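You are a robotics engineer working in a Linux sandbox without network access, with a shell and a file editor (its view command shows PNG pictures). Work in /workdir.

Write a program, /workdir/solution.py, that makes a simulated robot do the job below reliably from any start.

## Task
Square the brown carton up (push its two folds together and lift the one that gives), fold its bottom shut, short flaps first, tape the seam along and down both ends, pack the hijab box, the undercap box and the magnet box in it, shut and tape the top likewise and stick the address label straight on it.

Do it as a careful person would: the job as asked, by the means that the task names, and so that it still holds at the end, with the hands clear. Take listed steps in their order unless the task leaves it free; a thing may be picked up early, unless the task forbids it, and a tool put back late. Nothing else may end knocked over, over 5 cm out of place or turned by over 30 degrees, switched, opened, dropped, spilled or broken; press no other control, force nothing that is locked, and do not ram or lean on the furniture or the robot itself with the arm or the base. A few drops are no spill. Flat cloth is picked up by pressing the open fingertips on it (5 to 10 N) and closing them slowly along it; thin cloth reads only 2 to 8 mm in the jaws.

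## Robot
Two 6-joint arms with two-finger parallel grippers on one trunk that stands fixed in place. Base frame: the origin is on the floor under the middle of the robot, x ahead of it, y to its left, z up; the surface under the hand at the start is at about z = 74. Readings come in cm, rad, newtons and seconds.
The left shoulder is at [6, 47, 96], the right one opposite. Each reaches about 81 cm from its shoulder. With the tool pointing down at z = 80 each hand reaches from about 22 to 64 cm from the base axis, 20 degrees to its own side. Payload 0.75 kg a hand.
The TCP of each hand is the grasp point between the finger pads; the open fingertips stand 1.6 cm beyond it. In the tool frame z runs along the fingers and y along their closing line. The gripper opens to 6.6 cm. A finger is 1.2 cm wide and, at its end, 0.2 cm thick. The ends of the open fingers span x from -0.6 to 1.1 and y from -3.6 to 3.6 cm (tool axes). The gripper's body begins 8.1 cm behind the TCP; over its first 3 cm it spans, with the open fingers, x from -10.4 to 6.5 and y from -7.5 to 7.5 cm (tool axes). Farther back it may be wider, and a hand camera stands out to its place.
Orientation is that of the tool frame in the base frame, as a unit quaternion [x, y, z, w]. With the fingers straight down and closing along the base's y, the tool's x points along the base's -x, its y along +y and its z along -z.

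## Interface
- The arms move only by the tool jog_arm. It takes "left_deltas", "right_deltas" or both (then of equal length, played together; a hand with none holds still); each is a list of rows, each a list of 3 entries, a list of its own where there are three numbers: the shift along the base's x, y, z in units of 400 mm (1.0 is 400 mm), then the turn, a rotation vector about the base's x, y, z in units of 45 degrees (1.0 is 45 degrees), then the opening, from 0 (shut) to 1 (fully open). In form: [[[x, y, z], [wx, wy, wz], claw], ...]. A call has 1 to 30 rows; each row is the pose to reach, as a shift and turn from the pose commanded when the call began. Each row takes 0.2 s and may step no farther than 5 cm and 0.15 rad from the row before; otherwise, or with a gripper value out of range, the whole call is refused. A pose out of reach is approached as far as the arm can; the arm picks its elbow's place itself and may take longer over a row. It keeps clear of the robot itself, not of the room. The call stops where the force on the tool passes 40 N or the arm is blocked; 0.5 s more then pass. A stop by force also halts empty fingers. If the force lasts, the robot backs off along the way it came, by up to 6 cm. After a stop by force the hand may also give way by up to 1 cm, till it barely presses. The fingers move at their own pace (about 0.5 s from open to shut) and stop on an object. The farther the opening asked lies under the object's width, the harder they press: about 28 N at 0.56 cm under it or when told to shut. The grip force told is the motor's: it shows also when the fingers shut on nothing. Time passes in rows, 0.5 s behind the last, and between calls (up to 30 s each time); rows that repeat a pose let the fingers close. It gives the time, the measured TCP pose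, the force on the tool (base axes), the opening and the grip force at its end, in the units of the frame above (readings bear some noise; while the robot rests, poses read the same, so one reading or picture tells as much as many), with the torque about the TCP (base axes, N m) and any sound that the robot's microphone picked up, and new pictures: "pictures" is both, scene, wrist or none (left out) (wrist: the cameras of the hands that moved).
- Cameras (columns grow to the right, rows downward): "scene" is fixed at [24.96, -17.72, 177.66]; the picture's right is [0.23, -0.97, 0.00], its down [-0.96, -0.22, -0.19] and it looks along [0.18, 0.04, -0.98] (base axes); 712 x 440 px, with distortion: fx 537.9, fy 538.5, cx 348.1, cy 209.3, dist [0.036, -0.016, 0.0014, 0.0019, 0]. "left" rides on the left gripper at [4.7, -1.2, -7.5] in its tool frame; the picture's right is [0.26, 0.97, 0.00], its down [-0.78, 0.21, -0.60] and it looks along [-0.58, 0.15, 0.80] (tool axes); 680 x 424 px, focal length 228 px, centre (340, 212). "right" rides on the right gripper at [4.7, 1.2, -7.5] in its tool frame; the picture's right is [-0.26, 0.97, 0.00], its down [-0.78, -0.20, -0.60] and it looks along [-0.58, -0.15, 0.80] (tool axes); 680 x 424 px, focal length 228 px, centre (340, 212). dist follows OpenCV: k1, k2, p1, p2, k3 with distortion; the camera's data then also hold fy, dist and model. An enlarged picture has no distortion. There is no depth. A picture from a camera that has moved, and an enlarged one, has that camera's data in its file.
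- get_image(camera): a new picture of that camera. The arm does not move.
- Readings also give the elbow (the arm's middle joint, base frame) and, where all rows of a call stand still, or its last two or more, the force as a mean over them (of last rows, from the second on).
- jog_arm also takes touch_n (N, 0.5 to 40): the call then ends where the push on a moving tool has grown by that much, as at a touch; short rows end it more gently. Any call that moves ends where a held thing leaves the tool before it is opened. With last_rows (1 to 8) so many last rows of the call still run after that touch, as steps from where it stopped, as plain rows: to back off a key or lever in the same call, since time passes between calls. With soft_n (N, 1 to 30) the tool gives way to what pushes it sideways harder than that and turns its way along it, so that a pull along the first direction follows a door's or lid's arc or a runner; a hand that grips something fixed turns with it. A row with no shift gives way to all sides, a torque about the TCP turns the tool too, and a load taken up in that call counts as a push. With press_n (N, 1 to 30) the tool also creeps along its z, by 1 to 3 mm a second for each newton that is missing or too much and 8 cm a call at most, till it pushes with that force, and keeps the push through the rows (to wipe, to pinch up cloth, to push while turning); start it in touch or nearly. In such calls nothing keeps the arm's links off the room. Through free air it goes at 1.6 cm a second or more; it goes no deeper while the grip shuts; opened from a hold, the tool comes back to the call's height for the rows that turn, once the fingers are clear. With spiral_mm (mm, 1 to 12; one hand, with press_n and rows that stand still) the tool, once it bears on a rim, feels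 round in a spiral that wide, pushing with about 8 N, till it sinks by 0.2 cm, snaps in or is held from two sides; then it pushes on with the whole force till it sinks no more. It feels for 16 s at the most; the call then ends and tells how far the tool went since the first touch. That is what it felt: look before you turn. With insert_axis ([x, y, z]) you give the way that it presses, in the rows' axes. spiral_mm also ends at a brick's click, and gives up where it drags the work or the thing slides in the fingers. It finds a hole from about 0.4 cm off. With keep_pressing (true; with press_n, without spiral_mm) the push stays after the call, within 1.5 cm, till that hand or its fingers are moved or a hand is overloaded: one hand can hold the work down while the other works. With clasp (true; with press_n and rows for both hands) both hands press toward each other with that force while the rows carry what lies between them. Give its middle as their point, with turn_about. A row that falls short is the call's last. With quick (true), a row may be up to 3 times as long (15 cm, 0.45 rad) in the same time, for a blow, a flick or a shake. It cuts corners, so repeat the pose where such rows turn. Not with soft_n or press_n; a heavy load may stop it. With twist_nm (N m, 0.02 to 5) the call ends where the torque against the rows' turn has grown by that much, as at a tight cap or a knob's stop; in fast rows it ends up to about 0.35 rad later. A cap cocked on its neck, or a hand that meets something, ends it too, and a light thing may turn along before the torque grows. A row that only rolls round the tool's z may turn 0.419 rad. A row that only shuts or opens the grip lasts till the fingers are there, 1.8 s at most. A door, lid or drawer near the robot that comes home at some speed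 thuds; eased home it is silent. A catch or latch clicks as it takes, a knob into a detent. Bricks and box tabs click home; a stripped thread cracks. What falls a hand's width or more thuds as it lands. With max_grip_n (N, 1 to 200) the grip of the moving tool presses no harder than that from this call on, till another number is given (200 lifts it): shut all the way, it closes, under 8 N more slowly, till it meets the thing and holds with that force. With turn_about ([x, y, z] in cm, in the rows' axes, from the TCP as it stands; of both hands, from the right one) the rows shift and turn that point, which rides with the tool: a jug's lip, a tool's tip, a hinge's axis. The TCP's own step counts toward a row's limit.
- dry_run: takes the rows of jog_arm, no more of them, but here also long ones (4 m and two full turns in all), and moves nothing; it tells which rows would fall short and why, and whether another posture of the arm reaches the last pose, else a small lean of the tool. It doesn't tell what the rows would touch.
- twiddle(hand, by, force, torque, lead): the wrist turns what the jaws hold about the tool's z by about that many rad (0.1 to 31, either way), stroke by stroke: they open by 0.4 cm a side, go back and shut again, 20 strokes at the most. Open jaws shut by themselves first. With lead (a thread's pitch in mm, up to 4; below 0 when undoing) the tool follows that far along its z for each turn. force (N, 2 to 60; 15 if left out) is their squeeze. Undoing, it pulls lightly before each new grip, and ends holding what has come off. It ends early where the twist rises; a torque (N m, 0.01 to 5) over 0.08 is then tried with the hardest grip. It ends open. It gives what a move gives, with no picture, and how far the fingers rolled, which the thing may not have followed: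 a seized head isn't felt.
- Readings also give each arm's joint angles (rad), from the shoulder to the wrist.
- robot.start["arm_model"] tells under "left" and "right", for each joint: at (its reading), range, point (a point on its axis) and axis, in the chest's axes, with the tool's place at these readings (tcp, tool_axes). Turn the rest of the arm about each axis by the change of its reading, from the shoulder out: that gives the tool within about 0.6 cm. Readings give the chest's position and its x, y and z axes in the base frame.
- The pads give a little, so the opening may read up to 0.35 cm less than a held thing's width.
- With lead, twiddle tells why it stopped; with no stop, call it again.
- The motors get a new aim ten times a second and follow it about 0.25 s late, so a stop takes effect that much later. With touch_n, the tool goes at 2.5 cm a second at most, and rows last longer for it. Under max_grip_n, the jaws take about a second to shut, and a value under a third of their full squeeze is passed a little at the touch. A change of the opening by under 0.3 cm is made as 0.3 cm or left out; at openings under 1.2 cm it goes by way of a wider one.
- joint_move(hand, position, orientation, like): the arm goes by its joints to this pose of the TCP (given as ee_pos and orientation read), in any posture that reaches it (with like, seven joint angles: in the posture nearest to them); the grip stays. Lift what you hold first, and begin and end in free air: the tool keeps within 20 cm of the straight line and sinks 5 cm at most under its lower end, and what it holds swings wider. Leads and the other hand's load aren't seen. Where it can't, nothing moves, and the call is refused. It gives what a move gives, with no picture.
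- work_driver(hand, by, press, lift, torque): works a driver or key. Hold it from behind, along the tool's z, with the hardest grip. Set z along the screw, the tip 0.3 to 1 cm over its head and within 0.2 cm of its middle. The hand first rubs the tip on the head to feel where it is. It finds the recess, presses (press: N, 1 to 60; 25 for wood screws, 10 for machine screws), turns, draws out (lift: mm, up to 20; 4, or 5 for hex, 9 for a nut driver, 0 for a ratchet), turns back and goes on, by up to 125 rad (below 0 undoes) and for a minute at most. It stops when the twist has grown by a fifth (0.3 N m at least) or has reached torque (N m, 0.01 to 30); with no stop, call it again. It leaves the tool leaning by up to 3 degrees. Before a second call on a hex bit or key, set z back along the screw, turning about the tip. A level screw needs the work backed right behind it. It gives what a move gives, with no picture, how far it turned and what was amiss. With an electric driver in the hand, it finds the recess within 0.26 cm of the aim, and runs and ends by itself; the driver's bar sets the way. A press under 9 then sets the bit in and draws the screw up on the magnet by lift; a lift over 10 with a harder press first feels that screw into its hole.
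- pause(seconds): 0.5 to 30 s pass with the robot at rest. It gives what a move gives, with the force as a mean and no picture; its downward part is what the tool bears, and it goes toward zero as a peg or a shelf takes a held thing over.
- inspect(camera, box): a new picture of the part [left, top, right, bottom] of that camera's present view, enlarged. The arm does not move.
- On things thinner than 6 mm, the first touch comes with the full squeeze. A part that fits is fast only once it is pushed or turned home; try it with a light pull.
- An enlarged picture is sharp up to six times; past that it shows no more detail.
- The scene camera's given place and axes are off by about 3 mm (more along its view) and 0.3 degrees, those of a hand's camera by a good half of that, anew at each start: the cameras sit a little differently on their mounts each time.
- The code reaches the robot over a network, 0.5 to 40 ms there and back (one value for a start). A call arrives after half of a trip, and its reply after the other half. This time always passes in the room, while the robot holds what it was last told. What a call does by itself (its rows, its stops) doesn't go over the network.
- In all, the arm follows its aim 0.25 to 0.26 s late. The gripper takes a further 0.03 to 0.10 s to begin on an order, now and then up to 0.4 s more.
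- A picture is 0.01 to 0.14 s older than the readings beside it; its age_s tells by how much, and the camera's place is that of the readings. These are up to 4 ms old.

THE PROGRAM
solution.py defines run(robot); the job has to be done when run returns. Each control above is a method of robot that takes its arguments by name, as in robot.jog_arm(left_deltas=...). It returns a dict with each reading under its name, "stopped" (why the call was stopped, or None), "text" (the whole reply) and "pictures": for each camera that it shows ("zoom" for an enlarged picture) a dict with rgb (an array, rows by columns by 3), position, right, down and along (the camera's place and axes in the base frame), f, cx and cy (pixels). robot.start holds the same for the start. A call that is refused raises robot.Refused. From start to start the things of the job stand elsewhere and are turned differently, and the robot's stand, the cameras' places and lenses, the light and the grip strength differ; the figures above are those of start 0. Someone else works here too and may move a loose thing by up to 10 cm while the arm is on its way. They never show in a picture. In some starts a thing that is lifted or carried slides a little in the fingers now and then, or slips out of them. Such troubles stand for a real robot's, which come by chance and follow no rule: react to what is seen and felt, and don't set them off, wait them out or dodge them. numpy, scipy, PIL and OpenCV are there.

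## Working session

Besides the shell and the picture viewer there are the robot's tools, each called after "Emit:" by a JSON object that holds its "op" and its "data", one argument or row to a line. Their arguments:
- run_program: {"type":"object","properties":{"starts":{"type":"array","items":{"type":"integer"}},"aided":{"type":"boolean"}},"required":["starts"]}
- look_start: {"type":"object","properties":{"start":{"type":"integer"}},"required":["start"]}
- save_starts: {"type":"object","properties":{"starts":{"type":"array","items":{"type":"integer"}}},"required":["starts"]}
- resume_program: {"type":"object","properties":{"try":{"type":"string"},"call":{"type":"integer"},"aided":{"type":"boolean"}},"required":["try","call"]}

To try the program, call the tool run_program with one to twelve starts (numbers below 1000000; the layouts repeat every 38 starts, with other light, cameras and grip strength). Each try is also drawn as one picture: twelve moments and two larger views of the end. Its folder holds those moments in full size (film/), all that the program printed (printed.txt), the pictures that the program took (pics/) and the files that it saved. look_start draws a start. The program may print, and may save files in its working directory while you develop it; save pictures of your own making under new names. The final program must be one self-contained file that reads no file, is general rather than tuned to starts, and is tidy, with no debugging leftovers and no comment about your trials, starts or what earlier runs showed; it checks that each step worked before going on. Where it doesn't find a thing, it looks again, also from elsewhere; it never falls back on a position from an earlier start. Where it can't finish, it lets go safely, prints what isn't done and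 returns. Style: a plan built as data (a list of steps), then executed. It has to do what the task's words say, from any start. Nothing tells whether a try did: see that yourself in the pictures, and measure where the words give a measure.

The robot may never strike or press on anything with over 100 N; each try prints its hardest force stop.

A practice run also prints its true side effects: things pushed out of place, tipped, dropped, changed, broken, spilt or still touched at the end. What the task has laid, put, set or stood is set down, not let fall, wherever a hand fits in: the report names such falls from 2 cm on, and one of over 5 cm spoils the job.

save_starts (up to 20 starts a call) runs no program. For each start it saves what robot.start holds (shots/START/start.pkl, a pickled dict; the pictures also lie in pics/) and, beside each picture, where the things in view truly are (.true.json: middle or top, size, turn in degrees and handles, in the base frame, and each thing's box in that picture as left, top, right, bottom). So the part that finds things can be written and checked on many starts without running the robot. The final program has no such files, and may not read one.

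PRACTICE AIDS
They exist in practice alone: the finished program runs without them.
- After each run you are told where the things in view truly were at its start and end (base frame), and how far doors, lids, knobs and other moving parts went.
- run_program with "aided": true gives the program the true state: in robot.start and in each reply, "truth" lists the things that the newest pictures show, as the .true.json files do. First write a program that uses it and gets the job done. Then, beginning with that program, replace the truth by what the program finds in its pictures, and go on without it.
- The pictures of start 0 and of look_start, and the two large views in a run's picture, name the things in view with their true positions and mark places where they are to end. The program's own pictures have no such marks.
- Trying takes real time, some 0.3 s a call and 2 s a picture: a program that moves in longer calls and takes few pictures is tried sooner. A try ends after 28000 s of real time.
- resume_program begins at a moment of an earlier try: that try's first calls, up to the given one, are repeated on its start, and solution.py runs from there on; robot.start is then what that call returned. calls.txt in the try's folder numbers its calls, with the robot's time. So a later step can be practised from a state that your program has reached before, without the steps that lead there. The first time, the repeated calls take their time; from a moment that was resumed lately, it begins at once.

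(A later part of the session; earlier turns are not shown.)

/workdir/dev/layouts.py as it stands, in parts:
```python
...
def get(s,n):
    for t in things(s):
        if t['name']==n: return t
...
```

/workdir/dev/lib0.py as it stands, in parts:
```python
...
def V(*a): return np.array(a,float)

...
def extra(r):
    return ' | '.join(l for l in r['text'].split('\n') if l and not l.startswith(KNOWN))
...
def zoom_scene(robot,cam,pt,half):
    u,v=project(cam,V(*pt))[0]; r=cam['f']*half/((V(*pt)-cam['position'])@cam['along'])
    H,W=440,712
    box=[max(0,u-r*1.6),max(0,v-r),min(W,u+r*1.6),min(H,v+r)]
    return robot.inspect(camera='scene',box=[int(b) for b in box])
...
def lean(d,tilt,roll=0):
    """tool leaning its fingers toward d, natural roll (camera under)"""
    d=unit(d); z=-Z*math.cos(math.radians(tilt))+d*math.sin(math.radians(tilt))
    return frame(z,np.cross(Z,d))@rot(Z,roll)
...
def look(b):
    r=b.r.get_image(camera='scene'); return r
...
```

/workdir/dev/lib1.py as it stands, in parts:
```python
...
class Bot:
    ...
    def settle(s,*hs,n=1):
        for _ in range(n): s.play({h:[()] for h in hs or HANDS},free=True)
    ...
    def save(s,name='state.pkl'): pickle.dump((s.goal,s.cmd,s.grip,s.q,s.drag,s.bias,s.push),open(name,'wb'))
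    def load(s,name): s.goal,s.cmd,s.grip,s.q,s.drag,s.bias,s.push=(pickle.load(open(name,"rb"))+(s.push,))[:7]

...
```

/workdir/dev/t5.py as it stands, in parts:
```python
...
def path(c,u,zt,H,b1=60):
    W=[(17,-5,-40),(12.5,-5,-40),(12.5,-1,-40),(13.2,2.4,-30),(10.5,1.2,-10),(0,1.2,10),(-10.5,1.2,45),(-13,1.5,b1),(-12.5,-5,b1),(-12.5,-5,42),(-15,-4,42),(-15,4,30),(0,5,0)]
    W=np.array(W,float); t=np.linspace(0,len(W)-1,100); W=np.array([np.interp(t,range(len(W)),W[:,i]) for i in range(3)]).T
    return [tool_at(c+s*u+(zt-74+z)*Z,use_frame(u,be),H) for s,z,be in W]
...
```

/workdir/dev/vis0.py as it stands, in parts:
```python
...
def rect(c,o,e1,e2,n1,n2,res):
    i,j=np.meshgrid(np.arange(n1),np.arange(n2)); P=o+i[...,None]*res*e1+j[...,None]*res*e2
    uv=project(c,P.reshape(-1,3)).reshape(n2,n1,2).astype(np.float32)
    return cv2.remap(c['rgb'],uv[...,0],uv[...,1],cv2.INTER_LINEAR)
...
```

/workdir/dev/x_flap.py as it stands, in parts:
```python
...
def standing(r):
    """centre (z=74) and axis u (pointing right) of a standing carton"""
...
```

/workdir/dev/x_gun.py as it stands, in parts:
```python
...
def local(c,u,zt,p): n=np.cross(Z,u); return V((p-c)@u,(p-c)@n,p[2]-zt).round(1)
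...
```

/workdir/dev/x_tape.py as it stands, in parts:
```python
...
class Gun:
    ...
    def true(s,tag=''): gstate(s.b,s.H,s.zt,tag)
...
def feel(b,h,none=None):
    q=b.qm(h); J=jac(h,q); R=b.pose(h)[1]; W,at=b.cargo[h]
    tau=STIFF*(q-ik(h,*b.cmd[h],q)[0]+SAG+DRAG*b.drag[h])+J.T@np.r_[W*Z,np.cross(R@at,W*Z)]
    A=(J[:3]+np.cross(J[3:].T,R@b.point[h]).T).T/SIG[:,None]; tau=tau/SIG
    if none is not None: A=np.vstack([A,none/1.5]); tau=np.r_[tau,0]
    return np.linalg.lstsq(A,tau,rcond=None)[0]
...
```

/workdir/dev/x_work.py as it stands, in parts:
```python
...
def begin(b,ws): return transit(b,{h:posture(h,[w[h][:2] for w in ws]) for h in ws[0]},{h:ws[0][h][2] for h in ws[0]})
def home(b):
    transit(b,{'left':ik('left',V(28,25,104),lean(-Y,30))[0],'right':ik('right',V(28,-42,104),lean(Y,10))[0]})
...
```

```bash
cd /workdir/dev; cat x_tape.py x_pack.py vis0.py layouts.py mont.py crop.py
```

```text
from x_work import *
class Gun:
    def __init__(s,b,H,c,u,zt,off):
        s.b,s.H,s.c,s.u,s.zt,s.off=b,H,c,u,zt,off.copy(); s.n=np.cross(Z,u); s.M=np.array([u,s.n,Z]); s.zero=np.zeros(3)
    def W(s,x,z,be,fu=0,fz=0): return (s.c+(s.zt-74)*Z+(V(x,0,z)-s.off)@s.M,use_frame(s.u,be),fu*s.u+fz*Z)
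    def at(s): return s.M@(roller_now(s.b,s.H)-s.c-(s.zt-74)*Z)+s.off
    def F(s): return s.M@feel(s.b,'right','defl')-s.zero
    def give(s,d):
        b=s.b; J=jac('right',b.q['right']); r=b.goal['right'][1]@b.point['right']; A=J[:3]+np.cross(J[3:].T,r).T; d=d@s.M
        return d@(A/STIFF)@A.T@d
    def mv(s,*ws,tag='',**kw):
        ok=carry(s.b,s.H,[s.W(*w) for w in ws],speed=1.2,turn=.06,**kw)
        print(tag,tuple(round(float(x),1) for x in ws[-1]),'at',s.at().round(1),'F',s.F().round(1),extra(s.b.last)); return ok
    def press(s,x,z,be,fu,fz,tol=1.2,tries=3,tag=''):
        """go there and trim the push"""
        f=V(fu,0,fz); d=unit(f)
        for k in range(tries):
            s.mv((x,z,be,fu,fz),tag=tag); e=np.linalg.norm(f)+s.F()@d
            s.off-=np.clip(.8*e*s.give(d),-1.2,1.2)*d
            s.b.trim['right'][:3]-=.5*s.at()[1]*s.n
            if abs(e)<tol: break
    def true(s,tag=''): gstate(s.b,s.H,s.zt,tag)
    def zoom(s): r=look(s.b); zoom_scene(s.b.r,r['pictures']['scene'],s.c+(s.zt-74)*Z,12)

def feel(b,h,none=None):
    q=b.qm(h); J=jac(h,q); R=b.pose(h)[1]; W,at=b.cargo[h]
    tau=STIFF*(q-ik(h,*b.cmd[h],q)[0]+SAG+DRAG*b.drag[h])+J.T@np.r_[W*Z,np.cross(R@at,W*Z)]
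    A=(J[:3]+np.cross(J[3:].T,R@b.point[h]).T).T/SIG[:,None]; tau=tau/SIG
    if none is not None: A=np.vstack([A,none/1.5]); tau=np.r_[tau,0]
    return np.linalg.lstsq(A,tau,rcond=None)[0]
class Gun(Gun):
    def F(s): return s.M@feel(s.b,'right',s.n)-s.zero
    def to(s,p,be,f,tag=''):
        s.p=p; s.be=be; return s.mv((p[0],p[2],be,f[0],f[2]),tag=tag)
    def lay(s,p,be,nrm,F=6,tries=3,tag='',tol=1.3):
        for k in range(tries):
            s.to(p,be,-F*nrm,tag); e=F-s.F()@nrm
            s.off+=np.clip(.8*e*s.give(nrm),-1.5,1.5)*nrm
            s.b.trim['right'][:3]-=.5*s.at()[1]*s.n
            if abs(e)<tol: break
    def corner(s,t,nrm,F=6):
        ref=s.at()@nrm; p=s.p
        for k in range(12):
            p=p+.6*t; s.to(p,s.be,-F*nrm,'corner')
            if ref-s.at()@nrm>1.0 and s.F()@nrm<2.8: break
        return s.at()*V(1,0,1)
def run_tape(g,bn=-25,bf=63):
    b=g.b; U=X; W_=Z
    g.mv((16,-5,bn)); b.settle('right',n=2); g.mv((13.5,-5,bn))
    for z in(-5,-3.5,-2): g.lay(V(12.5,0,z),bn,U,tag='near')
    p=g.corner(Z,U); g.true()
    g.off-=p-V(10,0,1.2); g.lay(V(9.8,0,1.2),bn,Z,tag='land'); g.true()
    for x,be in((8,-15),(5.5,0),(3,10)): g.lay(V(x,0,1.2),be,Z,tries=2,tag='top')
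    hold2(b,g.c,g.u,g.zt)
    for x,be in((0,25),(-3,40),(-6,55),(-8.5,bf)): g.lay(V(x,0,1.2),be,Z,tries=2,tag='top')
    g.true(); p=g.corner(-U,Z); g.true()
    g.off-=p-V(-12.5,0,-1.3); g.lay(V(-12.5,0,-1.5),bf,-U,tag='far'); g.true()
    for z in(-3.3,-5): g.lay(V(-12.5,0,z),bf,-U,tag='far')
    g.true()
    for be in(52,44,36,28):
        g.lay(V(-12.5,0,-5),be,-U,tries=1,tag='cut')
        if 'snap' in b.last['text']: break
    g.true(); g.mv((-12.5,-5,be),(-15,-5,be),(-15,4,35))
def put_gun(b,G,yaw,H):
    Rg=gframe(yaw); p=G+Rg@H[0]; R=Rg@H[1]
    b.trim['right'][:]=0
    transit(b,{'right':ik('right',p+20*Z-6*X,R)[0]}); b.go('right',p+4*Z,R,free=True); b.settle('right'); print(gun(look(b)))
    b.point['right']=b.cargo['right'][1]
    for k in range(8):
        b.go('right',p+(3-.7*k)*Z,speed=.7); F=feel(b,'right'); print(k,F.round(1),b.err('right').round(1))
        if F[2]>3: break
    print(gun(look(b))); b.cargo['right']=(0,O); b.point['right']=O
    b.go('right',*b.pose('right'),.8,hold=2); b.by('right',-8*R[:,2]); b.by('right',12*Z); print(gun(look(b)))
from x_tape import *
def cl3(m,u,ph,gap=0,F=0,t=8):
    o={}
    for h,d in(('left',u),('right',-u)):
        R=rot(np.cross(Z,d),t*abs(math.cos(math.radians(ph))))@rot(-u,ph)@lean(d,90); o[h]=(m-(11.35+gap)*d-1.6*R[:,2],R,1,F*d)
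    return o
def flip(b,c,u,to):
    m=c+11*Z; hi=to+16*Z; lo=to+7.3*Z
    A=[cl3(m+17*Z,u,180,7,t=25),cl3(m+3*Z,u,180,4,t=16),cl3(m,u,180,2,t=14)]; B=[cl3(m+5*Z,u,180,F=6,t=14),cl3(hi,u,180,F=6,t=14)]; C=[cl3(hi,u,ph,F=6,t=np.interp(ph,[0,180],[12,14])) for ph in range(170,-1,-10)]
    begin(b,A+B+C); both(b,A[1:],free=True); b.settle()
    both(b,[cl3(m,u,180,t=14),cl3(m,u,180,F=6,t=14)],speed=1); print([feel(b,h).round(1) for h in HANDS])
    both(b,B,speed=2); show(look(b),'lift')
    both(b,C[:9]); show(look(b),'half'); both(b,C[9:]); show(look(b),'turned')
    both(b,[cl3(lo+1.5*Z,u,0,F=6,t=12)],speed=1.5); show(look(b),'low')
    both(b,[cl3(lo,u,0,F=6,t=12)],speed=1); show(look(b),'low')
    both(b,[cl3(lo,u,0,t=12),cl3(lo,u,0,3,t=12)],speed=1); show(look(b),'let go')
    both(b,[cl3(lo+20*Z,u,0,7,t=30)]); home(b)
def cl3(m,u,ph,gap=0,F=0,t=8,g=.3):
    o={}
    for h,d in(('left',u),('right',-u)):
        R=rot(np.cross(Z,d),t*abs(math.cos(math.radians(ph))))@rot(-u,ph)@lean(d,90); o[h]=(m-(11.35+gap)*d-1.6*R[:,2],R,g,F*d)
    return o
def squeeze(b,pose,u,want):
    F=want
    for h in HANDS: b.point[h]=1.6*Z
    for k in range(4):
        both(b,[pose(F)],speed=1); f=(feel(b,'right')@u-feel(b,'left')@u)/2; print('  squeeze',round(F,1),[feel(b,h).round(1) for h in HANDS])
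        F=np.clip(F+1.1*(want-f),0,want+6)
        if abs(want-f)<1: break
    return F
def flip(b,c,u,to):
    m=c+11.6*Z; hi=to+17.5*Z; lo=to+6.3*Z
    A=[cl3(m+17*Z,u,180,7,t=25),cl3(m+3*Z,u,180,4,t=16),cl3(m,u,180,2,t=12)]; C=lambda F:[cl3(hi,u,ph,F=F,t=12) for ph in range(180,-1,-10)]
    begin(b,A+C(0)); both(b,A[1:],free=True); b.settle()
    both(b,[cl3(m,u,180,t=12)],speed=1); F=squeeze(b,lambda F:cl3(m,u,180,F=F,t=12),u,8); C=C(F)
    both(b,C[:1],speed=2); show(look(b),'lift')
    both(b,C[1:10]); show(look(b),'half'); print([feel(b,h).round(1) for h in HANDS]); both(b,C[10:]); show(look(b),'turned'); print([feel(b,h).round(1) for h in HANDS])
    both(b,[cl3(lo+1.5*Z,u,0,F=F,t=12)],speed=1.5); show(look(b),'low')
    both(b,[cl3(lo,u,0,F=F,t=12)],speed=1); show(look(b),'low')
    both(b,[cl3(lo,u,0,t=12),cl3(lo,u,0,3,t=12)],speed=1); show(look(b),'let go')
    both(b,[cl3(lo+20*Z,u,0,7,t=30)]); home(b)
def shift(b,c,u,to,u2,z,want=6):
    m=c+(z-74)*Z; m2=to+(z-74)*Z; a0=math.degrees(math.atan2(u[1],u[0])); a1=math.degrees(math.atan2(u2[1],u2[0])); t=25
    A=[cl3(m+15*Z,u,0,4,t=35),cl3(m+2*Z,u,0,3,t=t),cl3(m,u,0,2,t=t)]; B=lambda F:[cl3(m+(m2-m)*k/6+2*Z,hd(a0+(a1-a0)*k/6),0,F=F,t=t) for k in range(7)]
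    E=[cl3(m2,u2,0,t=t),cl3(m2,u2,0,3,t=t),cl3(m2+15*Z,u2,0,4,t=35)]
    begin(b,A+B(0)+E); both(b,A[1:],free=True); b.settle()
    both(b,[cl3(m,u,0,t=t)],speed=1); F=squeeze(b,lambda F:cl3(m,u,0,F=F,t=t),u,want)
    both(b,B(F),speed=2,turn=.08); show(look(b),'moved'); both(b,[cl3(m2-.3*Z,u2,0,F=F,t=t)],speed=1)
    both(b,E[:2],speed=1); both(b,E[2:]); home(b); show(look(b),'set')
def tops(r): return {''.join(w[0] for w in k.split()):t['now'] for k,t in parts(r).items() if 'top' in k}
def crease(b,c,u,zh,plan):
    n=np.cross(Z,u)
    def P(inw,upw,F=0,Fz=0,g=1):
        o=crease_pose(c,u,zh,inw,upw,g); return {h:o[h]+(F*d-Fz*Z,) for h,d in(('left',u),('right',-u))}
    begin(b,[P(-7,10),P(1.4,-2.8)]); both(b,[P(-7,6)],free=True); b.settle()
    both(b,[P(-4.5,5.7),P(-3.4,5.5,2),P(-1,4.5,2,2),P(1,2.7,1,3),P(1.6,.5,0,3)],speed=1.5); print('flat',tops(look(b)))
    for angle,t in plan:
        both(b,[P(1.6,.5,0,3),P(1.4,-2.8,0,3)],speed=1.5); print('down',tops(look(b)))
        w={h:min(6.6,.55+(zh-b.tip(h)[2]+.4)*math.tan(math.radians(180-angle))) for h in HANDS}
        both(b,[{h:P(w[h]/2-.2,-2.8,0,2,(6.6+(w[h]-6.6)*k)/6.6)[h] for h in HANDS} for k in(.3,.6,1)],hold=4); print('pinch',tops(look(b)))
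        while t>0: b.last=b.r.pause(seconds=min(t,30)); t-=30
        both(b,[P(1.2,-2.8)],hold=2); both(b,[P(1.2,3.5)],speed=2); print('free',angle,tops(look(b)))
    both(b,[P(-5,11)]); b.last=b.r.pause(seconds=30); print('later',tops(look(b)))
from lib0 import *
from PIL import Image
def loadpic(f):
    c=json.load(open(f[:-4]+'.json')); c={k:(np.array(v,float) if isinstance(v,list) else v) for k,v in c.items()}
    c['rgb']=np.array(Image.open(f).convert('RGB')); return c
def rect(c,o,e1,e2,n1,n2,res):
    i,j=np.meshgrid(np.arange(n1),np.arange(n2)); P=o+i[...,None]*res*e1+j[...,None]*res*e2
    uv=project(c,P.reshape(-1,3)).reshape(n2,n1,2).astype(np.float32)
    return cv2.remap(c['rgb'],uv[...,0],uv[...,1],cv2.INTER_LINEAR)
def grid(im,res,a0,b0,sa=1,sb=1,step=2):
    im=im.copy()
    for k in range(-60,61,step):
        x=int(round((k-a0)*sa/res)); y=int(round((k-b0)*sb/res))
        if 0<=x<im.shape[1]: im[::4,x]=(0,255,255); cv2.putText(im,str(k),(x+1,10),0,.35,(0,0,255))
        if 0<=y<im.shape[0]: im[y,::4]=(0,255,255); cv2.putText(im,str(k),(0,y-1),0,.35,(0,0,255))
    return im
import json,glob,pickle,numpy as np,cv2,math
def things(s):
    o={}
    for f in sorted(glob.glob(f'/workdir/shots/{s}/pics/*.true.json')):
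        for t in json.load(open(f))['things']:
            o[(t['name'],tuple(t.get('centre',t.get('top'))))]=t
    return list(o.values())
def get(s,n):
    for t in things(s):
        if t['name']==n: return t
if __name__=='__main__':
    k=2.1; W,H=int(125*k),int(75*k)
    im=np.full((H*7,W*6,3),255,np.uint8)
    names=set()
    for s in range(38):
        ox,oy=(s%6)*W,(s//6)*H
        P=lambda x,y:(int(ox+(55-y)*k),int(oy+(88-x)*k))
        cv2.rectangle(im,(ox,oy),(ox+W,oy+H),(0,0,0),1); cv2.putText(im,str(s),(ox+3,oy+12),0,.45,(0,0,0))
        cv2.line(im,P(26,55),P(26,-70),(200,200,200)); cv2.line(im,P(20,0),P(80,0),(220,220,220))
        for t in things(s):
            names.add(t['name'])
            if 'size' not in t or 'centre' not in t: continue
            c=np.array(t['centre'][:2]); a=math.radians(t.get('yaw',0)); u=np.array([math.cos(a),math.sin(a)]); n=np.array([-u[1],u[0]]); sx,sy=t['size'][:2]
            col={'hijab box':(180,120,255),'undercap box':(0,160,0),'magnet box':(255,0,0),'address label':(0,0,0),'tape gun':(0,0,255)}.get(t['name'],(150,150,150))
            if t['name']=='brown carton': c=c+7.5*u; sx,sy=37,25.3; col=(0,110,180)
            cv2.polylines(im,[np.array([P(*(c+u*sx/2*i+n*sy/2*j)) for i,j in((1,1),(1,-1),(-1,-1),(-1,1))])],True,col,1,cv2.LINE_AA)
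    cv2.imwrite('/workdir/v/a.png',im); print(names)
#!/usr/bin/env python3
"""mont.py RUN [cols] [scale] [pattern|a:b ...] -> v/a.png"""
import sys,glob,os
from PIL import Image, ImageDraw
run=sys.argv[1]
ds=sorted(glob.glob('/workdir/runs/*'))
d=ds[-1] if run=='last' else [x for x in ds if os.path.basename(x).startswith(run)][0]
cols=int(sys.argv[2]) if len(sys.argv)>2 else 3
sc=float(sys.argv[3]) if len(sys.argv)>3 else 1
fs=[f for f in sorted(glob.glob(d+'/pics/*.png')) if not os.path.basename(f).startswith('000')]
if len(sys.argv)>4:
    o=[]
    for a in sys.argv[4:]:
        if ':' in a: o+=fs[slice(*[int(x) if x else None for x in a.split(':')])]
        elif a.lstrip('-').isdigit(): o.append(fs[int(a)])
        else: o+=sorted(glob.glob(d+'/'+a))
    fs=o
w,h=int(712*sc),int(443*sc)
W=Image.new('RGB',(w*cols,h*((len(fs)+cols-1)//cols)))
for i,f in enumerate(fs):
    im=Image.open(f).convert('RGB'); k=min(w/im.width,h/im.height); im=im.resize((int(im.width*k),int(im.height*k)),Image.LANCZOS)
    ImageDraw.Draw(im).text((3,3),os.path.basename(f),fill=(255,255,0)); W.paste(im,((i%cols)*w,(i//cols)*h))
W.save('/workdir/v/a.png'); print(d,len(fs))
#!/usr/bin/env python3
"""crop.py RUN x0 y0 x1 y1 scale cols a:b"""
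import sys,glob,os
from PIL import Image, ImageDraw
ds=sorted(glob.glob('/workdir/runs/*')); run=sys.argv[1]
d=ds[-1] if run=='last' else [x for x in ds if os.path.basename(x).startswith(run)][0]
x0,y0,x1,y1=map(int,sys.argv[2:6]); sc=float(sys.argv[6]); cols=int(sys.argv[7])
fs=[f for f in sorted(glob.glob(d+'/pics/*scene.png'))]
if len(sys.argv)>8: fs=fs[slice(*[int(x) if x else None for x in sys.argv[8].split(':')])]
w,h=int((x1-x0)*sc),int((y1-y0)*sc)
W=Image.new('RGB',(w*cols,h*((len(fs)+cols-1)//cols)))
for i,f in enumerate(fs):
    im=Image.open(f).convert('RGB').crop((x0,y0,x1,y1)).resize((w,h),Image.LANCZOS)
    ImageDraw.Draw(im).text((3,3),os.path.basename(f),fill=(255,255,0)); W.paste(im,((i%cols)*w,(i//cols)*h))
W.save('/workdir/v/a.png'); print(d,len(fs))
```

View /workdir/start0/pics/000_scene.png

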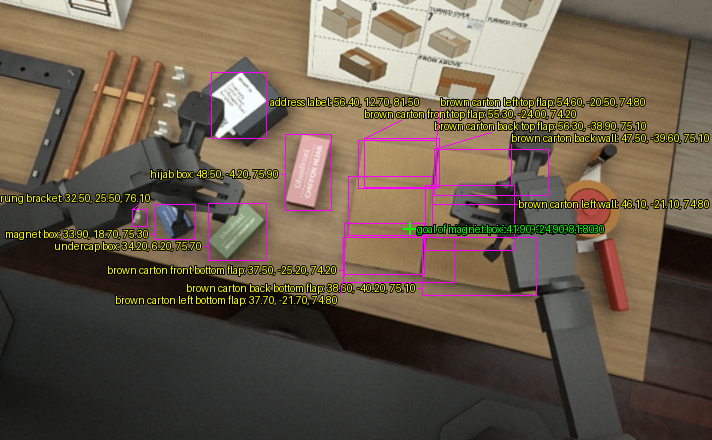

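```bash
cd /workdir; ls runs/065_start22/pics/ | head -30; tail -8 runs/065_start22/calls.txt; python3 dev/mont.py 065 2 0.9 'pics/*zoom.png'
```

```text
231_scene.json
231_scene.png
233_zoom.json
233_zoom.png
234_scene.json
234_scene.png
235_zoom.json
235_zoom.png
242_left.json
242_left.png
245_zoom.json
245_zoom.png
247_zoom.json
247_zoom.png
250_scene.json
250_scene.png
252_scene.json
252_scene.png
254_scene.json
254_scene.png
255_left.json
255_left.png
256_zoom.json
256_zoom.png
215 353.7 s jog_arm
216 353.7 s get_image
217 355.6 s jog_arm
218 355.6 s get_image
219 357.6 s jog_arm
220 357.6 s get_image
221 357.6 s get_image
222 357.6 s inspect
/workdir/runs/065_start22 5
```

View /workdir/v/a.png

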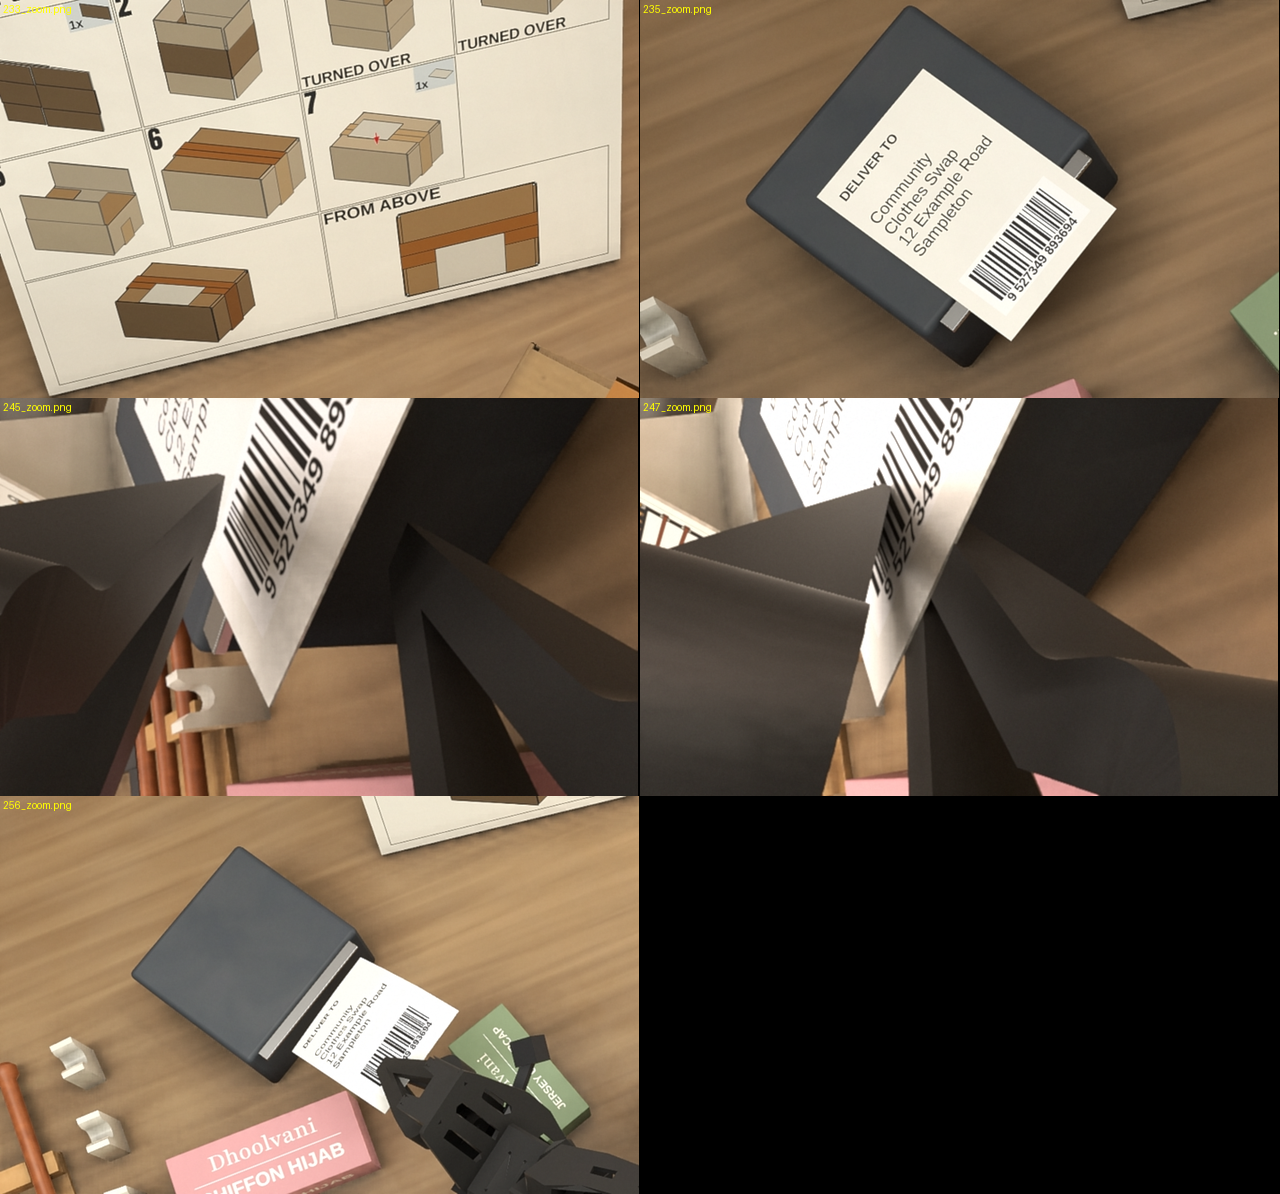

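```bash
cd /workdir; python3 - <<'E'
import json
d=json.load(open('start0/pics/000_scene.true.json')) if __import__('os').path.exists('start0/pics/000_scene.true.json') else json.load(open('shots/0/pics/000_scene.true.json'))
print(d.keys())
for t in d['things']:
    if 'label' in t['name'] or 'box' in t['name']: print(t)
E
cat > solution.py <<'E'
import sys; sys.path.insert(0,'/workdir/dev')
from x_pack import *
def lab(b,c,u,zt,tag):
    r=look(b); t=T(r,'address label'); n=np.cross(Z,u)
    print(tag,t and (local(c,u,zt,V(*t['centre'])),t['yaw'],t['tilt']),extra(b.last)); return r
def run(robot):
    robot.start.update(robot.pause(seconds=.5))
    b=Bot(robot); b.load('/workdir/runs/065_start22/state.pkl')
    c=V(40.1,-9.6,74); u=hd(-53); n=np.cross(Z,u); zt=91.85
    c,u=standing(look(b)); n=np.cross(Z,u); print(c,u)
    R=lean(u,90-22,-90)
    P=lambda s,z,g=0,R=R:(c+s*u+3*n+(zt-74+z)*Z-1.6*R[:,2],R,g)
    b.by('left',10*Z); b.go('left',*P(-2,10),free=True); b.settle('left'); r=lab(b,c,u,zt,'above'); zoom_scene(robot,r['pictures']['scene'],c+18*Z,12)
    for s,z in((-2,6.5),(-3,4.5),(-3.8,2.8),(-4.1,1.6)):
        b.go('left',*P(s,z),speed=1,free=True); r=lab(b,c,u,zt,z)
    zoom_scene(robot,r['pictures']['scene'],c+18*Z,12)
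    RR=lean(-u,25); Q=lambda s,m,z,F=0:(c+s*u+(3+m)*n+(zt-74+z)*Z-1.6*RR[:,2],RR,.5,-F*Z)
    begin(b,[{'right':Q(3.5,0,8)[:3]}]); b.go('right',*Q(3.5,0,3),free=True); b.settle('right'); robot.get_image(camera='right')
    b.point['right']=1.6*Z
    b.go('right',*Q(3.5,0,0,7),speed=1); print(feel(b,'right')); lab(b,c,u,zt,'pressed'); robot.get_image(camera='right')
    b.go('left',g=.15,hold=2); lab(b,c,u,zt,'open'); robot.get_image(camera='right')
    b.go('left',*P(-7,1.6,.15),speed=.7); lab(b,c,u,zt,'back'); robot.get_image(camera='right'); print(feel(b,'left'))
    b.go('left',*P(-13,4,.15),speed=1.5); r=lab(b,c,u,zt,'back'); robot.get_image(camera='right')
    for s in(0,-4):
        b.by('right',2*Z,f=O); b.go('right',*Q(s,0,2)); b.go('right',*Q(s,0,0,7),speed=1); lab(b,c,u,zt,'dab')
    b.by('right',8*Z,f=O); home(b); r=lab(b,c,u,zt,'end'); zoom_scene(robot,r['pictures']['scene'],c+18*Z,12)
    b.save()
E
```

```text
dict_keys(['time_s', 'things'])
{'name': 'hijab box', 'centre': [48.5, -4.2, 75.9], 'size': [13.5, 5.5, 3.8], 'yaw': 1.0, 'tilt': 0, 'foot_top_z': [74.0, 77.8], 'box': [285, 134, 331, 210]}
{'name': 'undercap box', 'centre': [34.2, 6.2, 75.7], 'size': [10.0, 5.0, 3.4], 'yaw': -29.0, 'tilt': 0, 'foot_top_z': [74.0, 77.4], 'box': [208, 203, 266, 260]}
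{'name': 'magnet box', 'centre': [33.9, 18.7, 75.3], 'size': [6.5, 4.5, 2.6], 'yaw': 44.0, 'tilt': 0, 'foot_top_z': [74.0, 76.6], 'box': [155, 204, 195, 239]}
{'name': 'address label', 'centre': [56.4, 12.7, 81.5], 'size': [7.6, 11.4, 0.0], 'yaw': -126.0, 'tilt': 0, 'foot_top_z': [81.4, 81.6], 'box': [211, 72, 266, 138]}
```

Emit:
{"op": "resume_program", "data": {
  "try": "065_start22",
  "call": 222,
  "aided": true
}}

```text
start 22: the program ran to its end; ended at 395 s after 46 calls; force stops 0; side effects: none; picture: runs/066_start22/film.png
truly, at the start (base frame, cm): brown carton middle [38.6, -7.2, 74.2], turned -85.0 degrees; hijab box middle [48.9, 30.0, 75.9], turned -92.0 degrees; brown carton inside top [34.2, -7.5, 81.8], turned -85.0 degrees; undercap box middle [47.6, 11.6, 75.7], turned 17.0 degrees; magnet box middle [34.1, 22.8, 75.3], turned -104.0 degrees; address label middle [60.0, 24.3, 81.5], turned -60.0 degrees; rung bracket middle [38.3, 40.5, 76.1], turned -90.0 degrees; brown carton left bottom flap middle [29.9, -4.4, 74.8], turned to 0.0 degrees (shut 90.0, open 0.0); brown carton front bottom flap middle [29.8, -7.9, 74.2], turned to 0.0 degrees (shut 90.0, open 0.0); rung bracket middle [44.1, 40.5, 76.1], turned -86.0 degrees; brown carton left wall middle [38.4, -3.7, 74.8], turned to 2.0 degrees (shut 90.0, open 0.0); rung bracket middle [32.5, 40.5, 76.1], turned -94.0 degrees; rung bracket middle [49.9, 40.5, 76.1], turned -94.0 degrees; brown carton back bottom flap middle [31.0, -22.8, 75.1], turned to 0.0 degrees (shut 90.0, open 0.0); brown carton back wall middle [39.9, -22.1, 75.1], turned to 178.0 degrees (shut 90.0, open 0.0); rung middle [46.5, 45.7, 75.9], turned 0.0 degrees
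truly, at the end (base frame, cm): brown carton middle [34.1, -14.0, 86.6], turned -53.0 degrees; hijab box middle [48.9, 30.0, 75.9], turned -92.0 degrees; brown carton inside top [40.2, -9.5, 91.1], turned -53.0 degrees; undercap box middle [47.6, 11.6, 75.7], turned 17.0 degrees; magnet box middle [34.1, 22.8, 75.3], turned -104.0 degrees; address label middle [41.4, -6.7, 91.9], turned -141.0 degrees; brown carton left wall middle [33.4, -0.3, 86.6], turned to 92.1 degrees (shut 90.0, open 0.0); brown carton left bottom flap middle [35.8, -3.2, 90.9], turned to 96.1 degrees (shut 90.0, open 0.0); rung bracket middle [32.5, 40.5, 76.1], turned -94.0 degrees; rung bracket middle [38.3, 40.5, 76.1], turned -90.0 degrees; brown carton front bottom flap middle [37.2, -11.8, 91.7], turned to 90.4 degrees (shut 90.0, open 0.0); brown carton right bottom flap middle [44.4, -15.2, 91.0], turned to 95.1 degrees (shut 90.0, open 0.0); brown carton right wall middle [46.8, -18.2, 86.6], turned to 92.1 degrees (shut 90.0, open 0.0); rung bracket middle [44.1, 40.5, 76.1], turned -86.0 degrees; brown carton left top flap middle [33.4, -0.3, 78.2], turned to 1.2 degrees (shut 90.0, open 0.0); brown carton back bottom flap middle [43.0, -6.7, 91.7], turned to 90.4 degrees (shut 90.0, open 0.0)
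truly, parts that move: brown carton left bottom flap turns from 90 (shut) to 0 (open) degrees: 0 at the start, 0 to 96.1 on the way, 96.1 at the end; brown carton front bottom flap turns from 90 (shut) to 0 (open) degrees: 0 at the start, 0 to 90.4 on the way, 90.4 at the end; brown carton left wall turns from 90 (shut) to 0 (open) degrees: 2 at the start, 2 to 92.1 on the way, 92.1 at the end; brown carton back bottom flap turns from 90 (shut) to 0 (open) degrees: 0 at the start, 0 to 90.4 on the way, 90.4 at the end; brown carton back wall turns from 90 (shut) to 0 (open) degrees: 178 at the start, 87.9 to 178 on the way, 87.9 at the end; brown carton right bottom flap turns from 90 (shut) to 0 (open) degrees: 95.1 at the start, 95.1 to 95.1 on the way, 95.1 at the end; brown carton right wall turns from 90 (shut) to 0 (open) degrees: 92.1 at the start, 92.1 to 92.1 on the way, 92.1 at the end; brown carton left top flap turns from 90 (shut) to 0 (open) degrees: 1.2 at the start, 1.2 to 1.2 on the way, 1.2 at the end
[40.1 -9.6 74. ] [ 0.63 -0.78  0.  ]
above (array([0.4, 2.4, 7.9]), -140.0, 36) 
6.5 (array([0.4, 2.9, 5. ]), -139.0, 37) 
4.5 (array([-0.5,  2.7,  3.2]), -139.0, 33) 
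2.8 (array([-1. ,  3. ,  2.2]), -139.0, 23) 
1.6 (array([-1. ,  3. ,  1.7]), -139.0, 15) 
   posture right [ 0.6  0.7  0.8  0.4  1.7 -1.6] m0.46 w1.73 s2
[-1.1  -0.07  1.03]
pressed (array([-1.1,  2.9,  1.6]), -139.0, 14) 
open (array([-1.3,  2.8,  1.2]), -141.0, 9) 
back (array([-1.4,  2.8,  0.1]), -141.0, 1) 
[-3.36  5.32  1.27]
back (array([-1.4,  2.8,  0.1]), -141.0, 1) 
dab (array([-1.5,  3. ,  0.1]), -141.0, 0) 
dab (array([-1.5,  3. ,  0.1]), -141.0, 0) 
end (array([-1.4,  2.8,  0.1]), -141.0, 0)
```

```bash
cd /workdir; python3 dev/mont.py last 3 0.62 'pics/*zoom.png' 'pics/*right.png'
```

```text
/workdir/runs/066_start22 9
```

View /workdir/v/a.png

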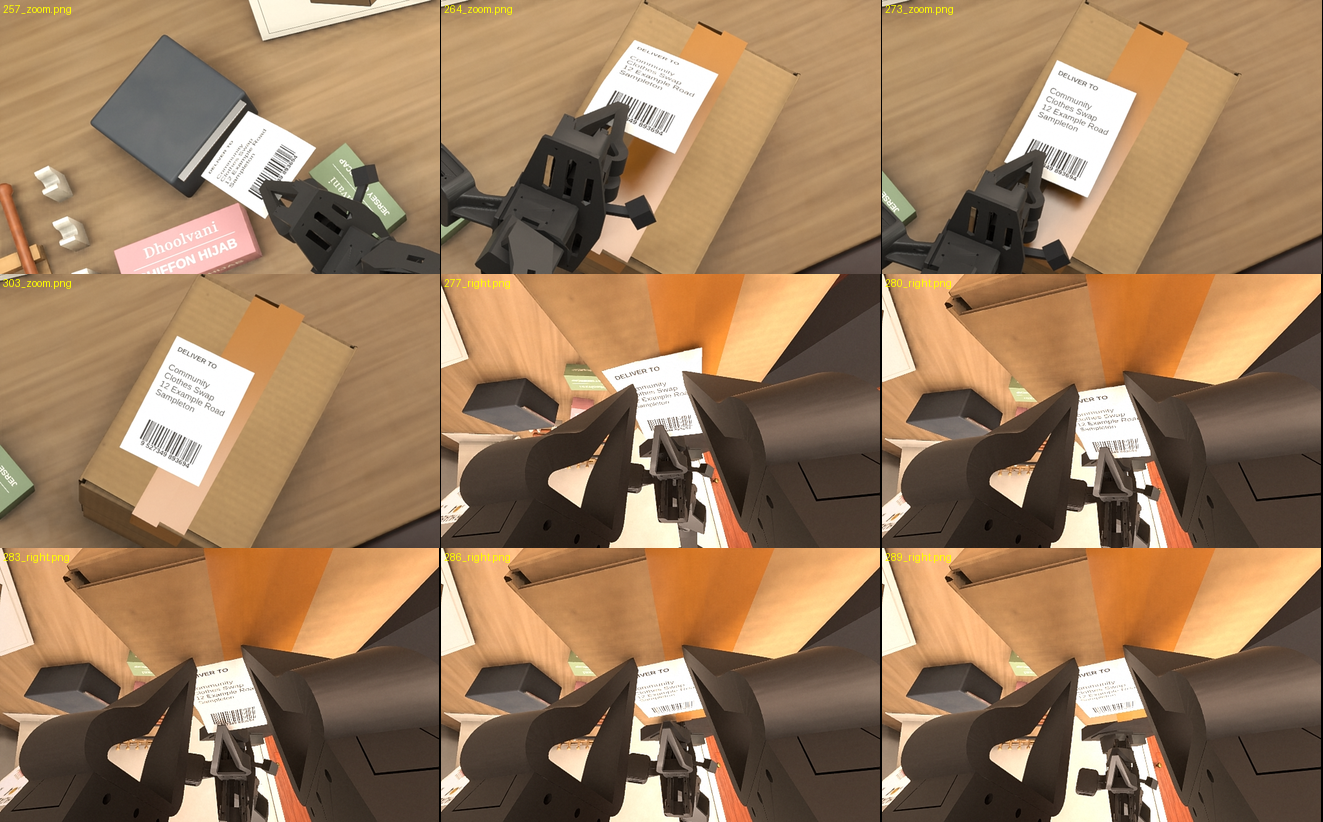

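```bash
cd /workdir; python3 dev/layouts.py; python3 - <<'E'
import sys; sys.path.insert(0,'dev')
from layouts import *
for s in range(38):
    st=pickle.load(open(f'shots/{s}/start.pkl','rb')); c=st['pictures']['scene']
    g=get(s,'red tape gun'); f=get(s,'brown carton'); l=get(s,'address label')
    print(s,np.round(c['position']),round(c['f']),'gun',g and (g['centre'],g['yaw']),'flat',f and (f['centre'],f['yaw']),'lab',l and (l['centre'][:2],l['yaw']),np.round(st['chest position'],1))
E
```

```text
{'rung', 'brown carton back bottom flap', 'hijab box', 'undercap box', 'brown carton right wall', 'brown carton front bottom flap', 'brown carton back top flap', 'brown carton inside', 'label feeder', 'brown carton back wall', 'brown carton', 'brown carton left top flap', 'magnet box', 'red tape gun', 'address label', 'brown carton left bottom flap', 'brown carton left wall', 'brown carton front top flap', 'brown carton right bottom flap', 'brown carton right top flap', 'rung bracket'}
0 [ 25. -18. 178.] 538 gun None flat ([46.4, -24.6, 74.2], -86.0) lab ([56.4, 12.7], -126.0) [ 0.  0. 96.]
1 [ 24.  -3. 171.] 515 gun None flat ([47.6, -5.5, 74.2], -75.0) lab ([69.2, 20.1], -93.0) [-0.  0. 96.]
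2 [ 28.   5. 178.] 421 gun None flat ([36.6, -14.4, 74.2], -84.0) lab ([53.0, 20.3], -111.0) [-0.  0. 96.]
3 [ 27.  -2. 179.] 481 gun None flat ([44.0, -15.5, 74.2], -90.0) lab ([56.0, 14.0], -90.0) [-0. -0. 96.]
4 [ 24. -10. 177.] 588 gun None flat ([46.0, -6.6, 74.2], -78.0) lab ([54.8, 30.6], -94.0) [-0.  0. 96.]
5 [ 27.   3. 177.] 520 gun None flat None lab ([66.2, 14.8], -83.0) [-0. -0. 96.]
6 [ 10. -84. 185.] 609 gun None flat ([44.1, -18.1, 74.2], -94.0) lab ([51.5, 20.5], -80.0) [ 0.  0. 96.]
7 [ 25.  12. 172.] 526 gun None flat ([36.4, -12.8, 74.2], -75.0) lab ([58.7, 20.7], -55.0) [-0.  0. 96.]
8 [ 30. -39. 174.] 609 gun None flat ([45.7, -12.1, 74.2], -109.0) lab ([57.9, 20.6], -95.0) [ 0.  0. 96.]
9 [ 28.  24. 174.] 444 gun None flat ([44.0, -10.5, 74.2], -90.0) lab ([56.0, 19.0], -90.0) [ 0. -0. 96.]
10 [  0.  17. 210.] 609 gun None flat ([38.9, -12.4, 74.2], -86.0) lab ([57.0, 12.6], -98.0) [ 0.  0. 96.]
11 [ 28. -20. 176.] 516 gun None flat ([41.6, -6.8, 74.2], -58.0) lab ([64.2, 25.5], -115.0) [-0.  0. 96.]
12 [ 26.  93. 161.] 609 gun None flat ([42.6, -14.0, 74.2], -113.0) lab ([50.7, 20.2], -63.0) [-0.  0. 96.]
13 [ 28. -15. 177.] 432 gun None flat ([39.4, -13.2, 74.2], -82.0) lab ([52.8, 24.0], -79.0) [ 0.  0. 96.]
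14 [ 23.   1. 176.] 490 gun None flat ([50.1, -20.2, 74.2], -71.0) lab ([60.0, 1.2], -82.0) [-0. -0. 96.]
15 [ -8. -96. 151.] 609 gun None flat None lab ([61.0, 19.0], -90.0) [-0. -0. 96.]
16 [ 30. -27. 177.] 431 gun None flat ([44.2, -25.1, 74.2], -90.0) lab ([56.0, 9.0], -90.0) [ 0.  0. 96.]
17 [ 13.   3. 215.] 609 gun None flat ([38.5, -8.0, 74.2], -91.0) lab ([53.6, 12.3], -80.0) [ 0.  0. 96.]
18 [ 19.  12. 209.] 609 gun None flat ([45.3, -11.3, 74.2], -105.0) lab ([60.8, 11.4], -65.0) [ 0.  0. 96.]
19 [ -5.  19. 209.] 609 gun None flat ([36.8, -12.2, 74.2], -87.0) lab ([56.5, 14.9], -87.0) [ 0.  0. 96.]
20 [ 28.   3. 177.] 551 gun None flat ([48.4, -13.1, 74.2], -94.0) lab ([56.0, 19.0], -90.0) [-0.  0. 96.]
21 [ 26.  12. 175.] 555 gun None flat ([48.4, -10.8, 74.2], -87.0) lab ([57.5, 21.8], -73.0) [ 0.  0. 96.]
22 [ 24.  11. 176.] 514 gun None flat ([38.6, -7.2, 74.2], -85.0) lab ([60.0, 24.3], -60.0) [-0.  0. 96.]
23 [ 29. -26. 176.] 544 gun None flat ([44.6, -18.8, 74.2], -74.0) lab ([63.5, 9.8], -90.0) [-0.  0. 96.]
24 [ 21. -17. 174.] 609 gun None flat ([50.6, -21.2, 74.2], -86.0) lab ([53.6, 11.0], -67.0) [ 0.  0. 96.]
25 [ 27. -12. 178.] 414 gun None flat ([34.1, -23.6, 74.2], -82.0) lab ([58.3, 12.4], -89.0) [-0. -0. 96.]
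26 [ 40. -21. 181.] 527 gun ([55.2, -40.5, 76.9], 15.0) flat ([49.2, -7.9, 74.2], -80.0) lab ([63.2, 29.5], -126.0) [-0. -0. 96.]
27 [ 26. -13. 176.] 574 gun None flat None lab ([64.3, 12.9], -100.0) [ 0. -0. 96.]
28 [ 24. -33. 172.] 609 gun None flat ([42.1, -11.9, 74.2], -60.0) lab ([54.3, 21.8], -58.0) [ 0.  0. 96.]
29 [ 28. -30. 178.] 609 gun None flat None lab ([65.0, 16.7], -92.0) [ 0.  0. 96.]
30 [ 28.  -1. 182.] 475 gun None flat ([40.5, -9.5, 74.2], -80.0) lab ([63.4, 16.5], -124.0) [-0.  0. 96.]
31 [ 31. -21. 173.] 555 gun None flat None lab ([57.4, 16.4], -119.0) [ 0. -0. 96.]
32 [ 28. -14. 174.] 403 gun None flat ([33.1, -23.1, 74.2], -85.0) lab ([58.0, 12.1], -64.0) [ 0. -0. 96.]
33 [ 27. -34. 172.] 609 gun None flat ([44.0, -10.5, 74.2], -90.0) lab ([56.0, 19.0], -90.0) [-0. -0. 96.]
34 [ 29.   8. 174.] 465 gun None flat ([47.3, -12.2, 74.2], -128.0) lab ([58.6, 20.6], -124.0) [ 0.  0. 96.]
35 [ 18.   2. 182.] 446 gun None flat ([38.6, -20.6, 74.2], -79.0) lab ([56.0, 1.4], -97.0) [-0.  0. 96.]
36 [ 22.   9. 174.] 472 gun ([48.6, -53.3, 76.9], 2.0) flat None lab ([63.0, 6.8], -80.0) [ 0. -0. 96.]
37 [ 28.   1. 179.] 476 gun None flat ([43.5, -29.9, 74.2], -102.0) lab ([54.3, 2.0], -71.0) [-0. -0. 96.]
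```

View /workdir/v/a.png

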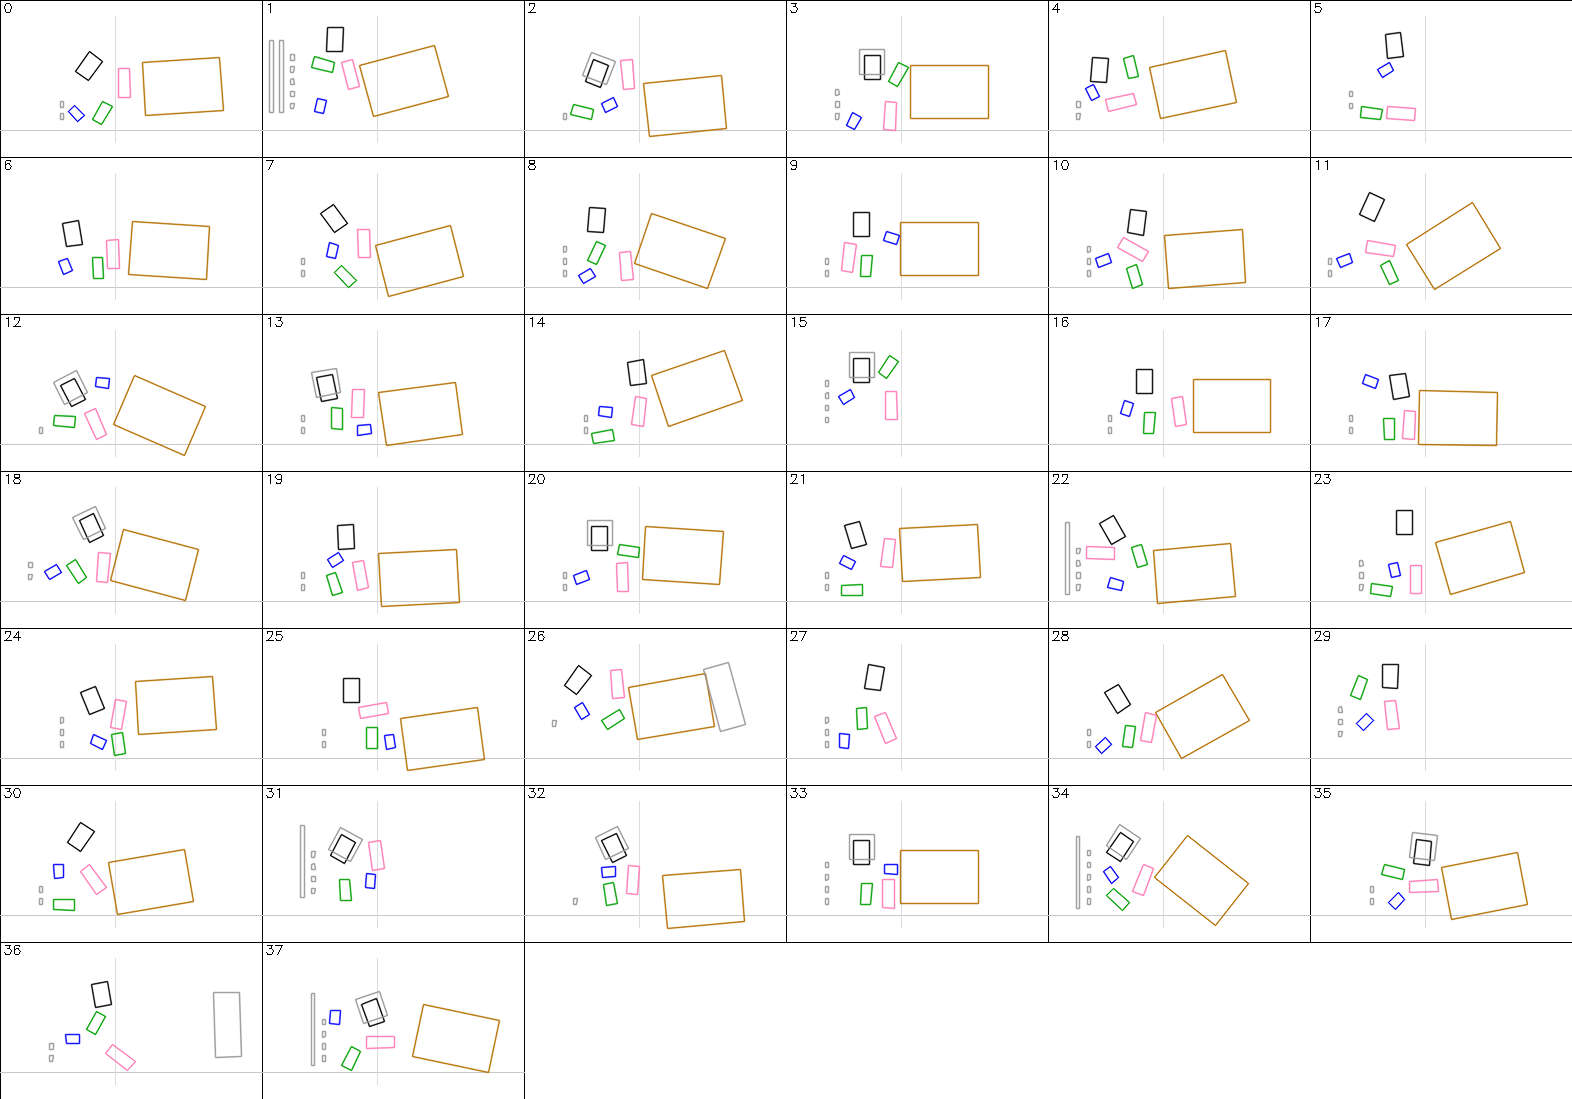

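```bash
cd /workdir; python3 - <<'E'
import sys; sys.path.insert(0,'dev')
from vis0 import *
import pickle
k=3.1; W,H=int(125*k),int(72*k)
im=np.zeros((H*5,W*4,3),np.uint8)
for i,s in enumerate([0,1,4,6,8,10,12,14,15,17,24,25,26,28,29,31,32,35,36,37]):
    c=pickle.load(open(f'shots/{s}/start.pkl','rb'))['pictures']['scene']; c={k_:(np.array(v) if isinstance(v,list) else v) for k_,v in c.items()}
    r=rect(c,V(88,52,74),-Y,-X,W,H,1/k).copy()
    for y in range(-60,51,20): cv2.line(r,(int((52-y)*k),H-8),(int((52-y)*k),H),(0,255,255)); cv2.putText(r,str(y),(int((52-y)*k)+2,H-2),0,.33,(0,255,255))
    for x in range(20,81,20): cv2.putText(r,'-'+str(x),(0,int((88-x)*k)+3),0,.33,(0,255,255))
    cv2.putText(r,str(s),(3,14),0,.55,(255,255,0),2)
    im[(i//4)*H:(i//4+1)*H,(i%4)*W:(i%4+1)*W]=r
Image.fromarray(im).save('v/a.png'); print(c.keys())
E
```

```text
dict_keys(['position', 'right', 'down', 'along', 'f', 'cx', 'cy', 'fy', 'dist', 'model', 'age_s', 'rgb'])
```

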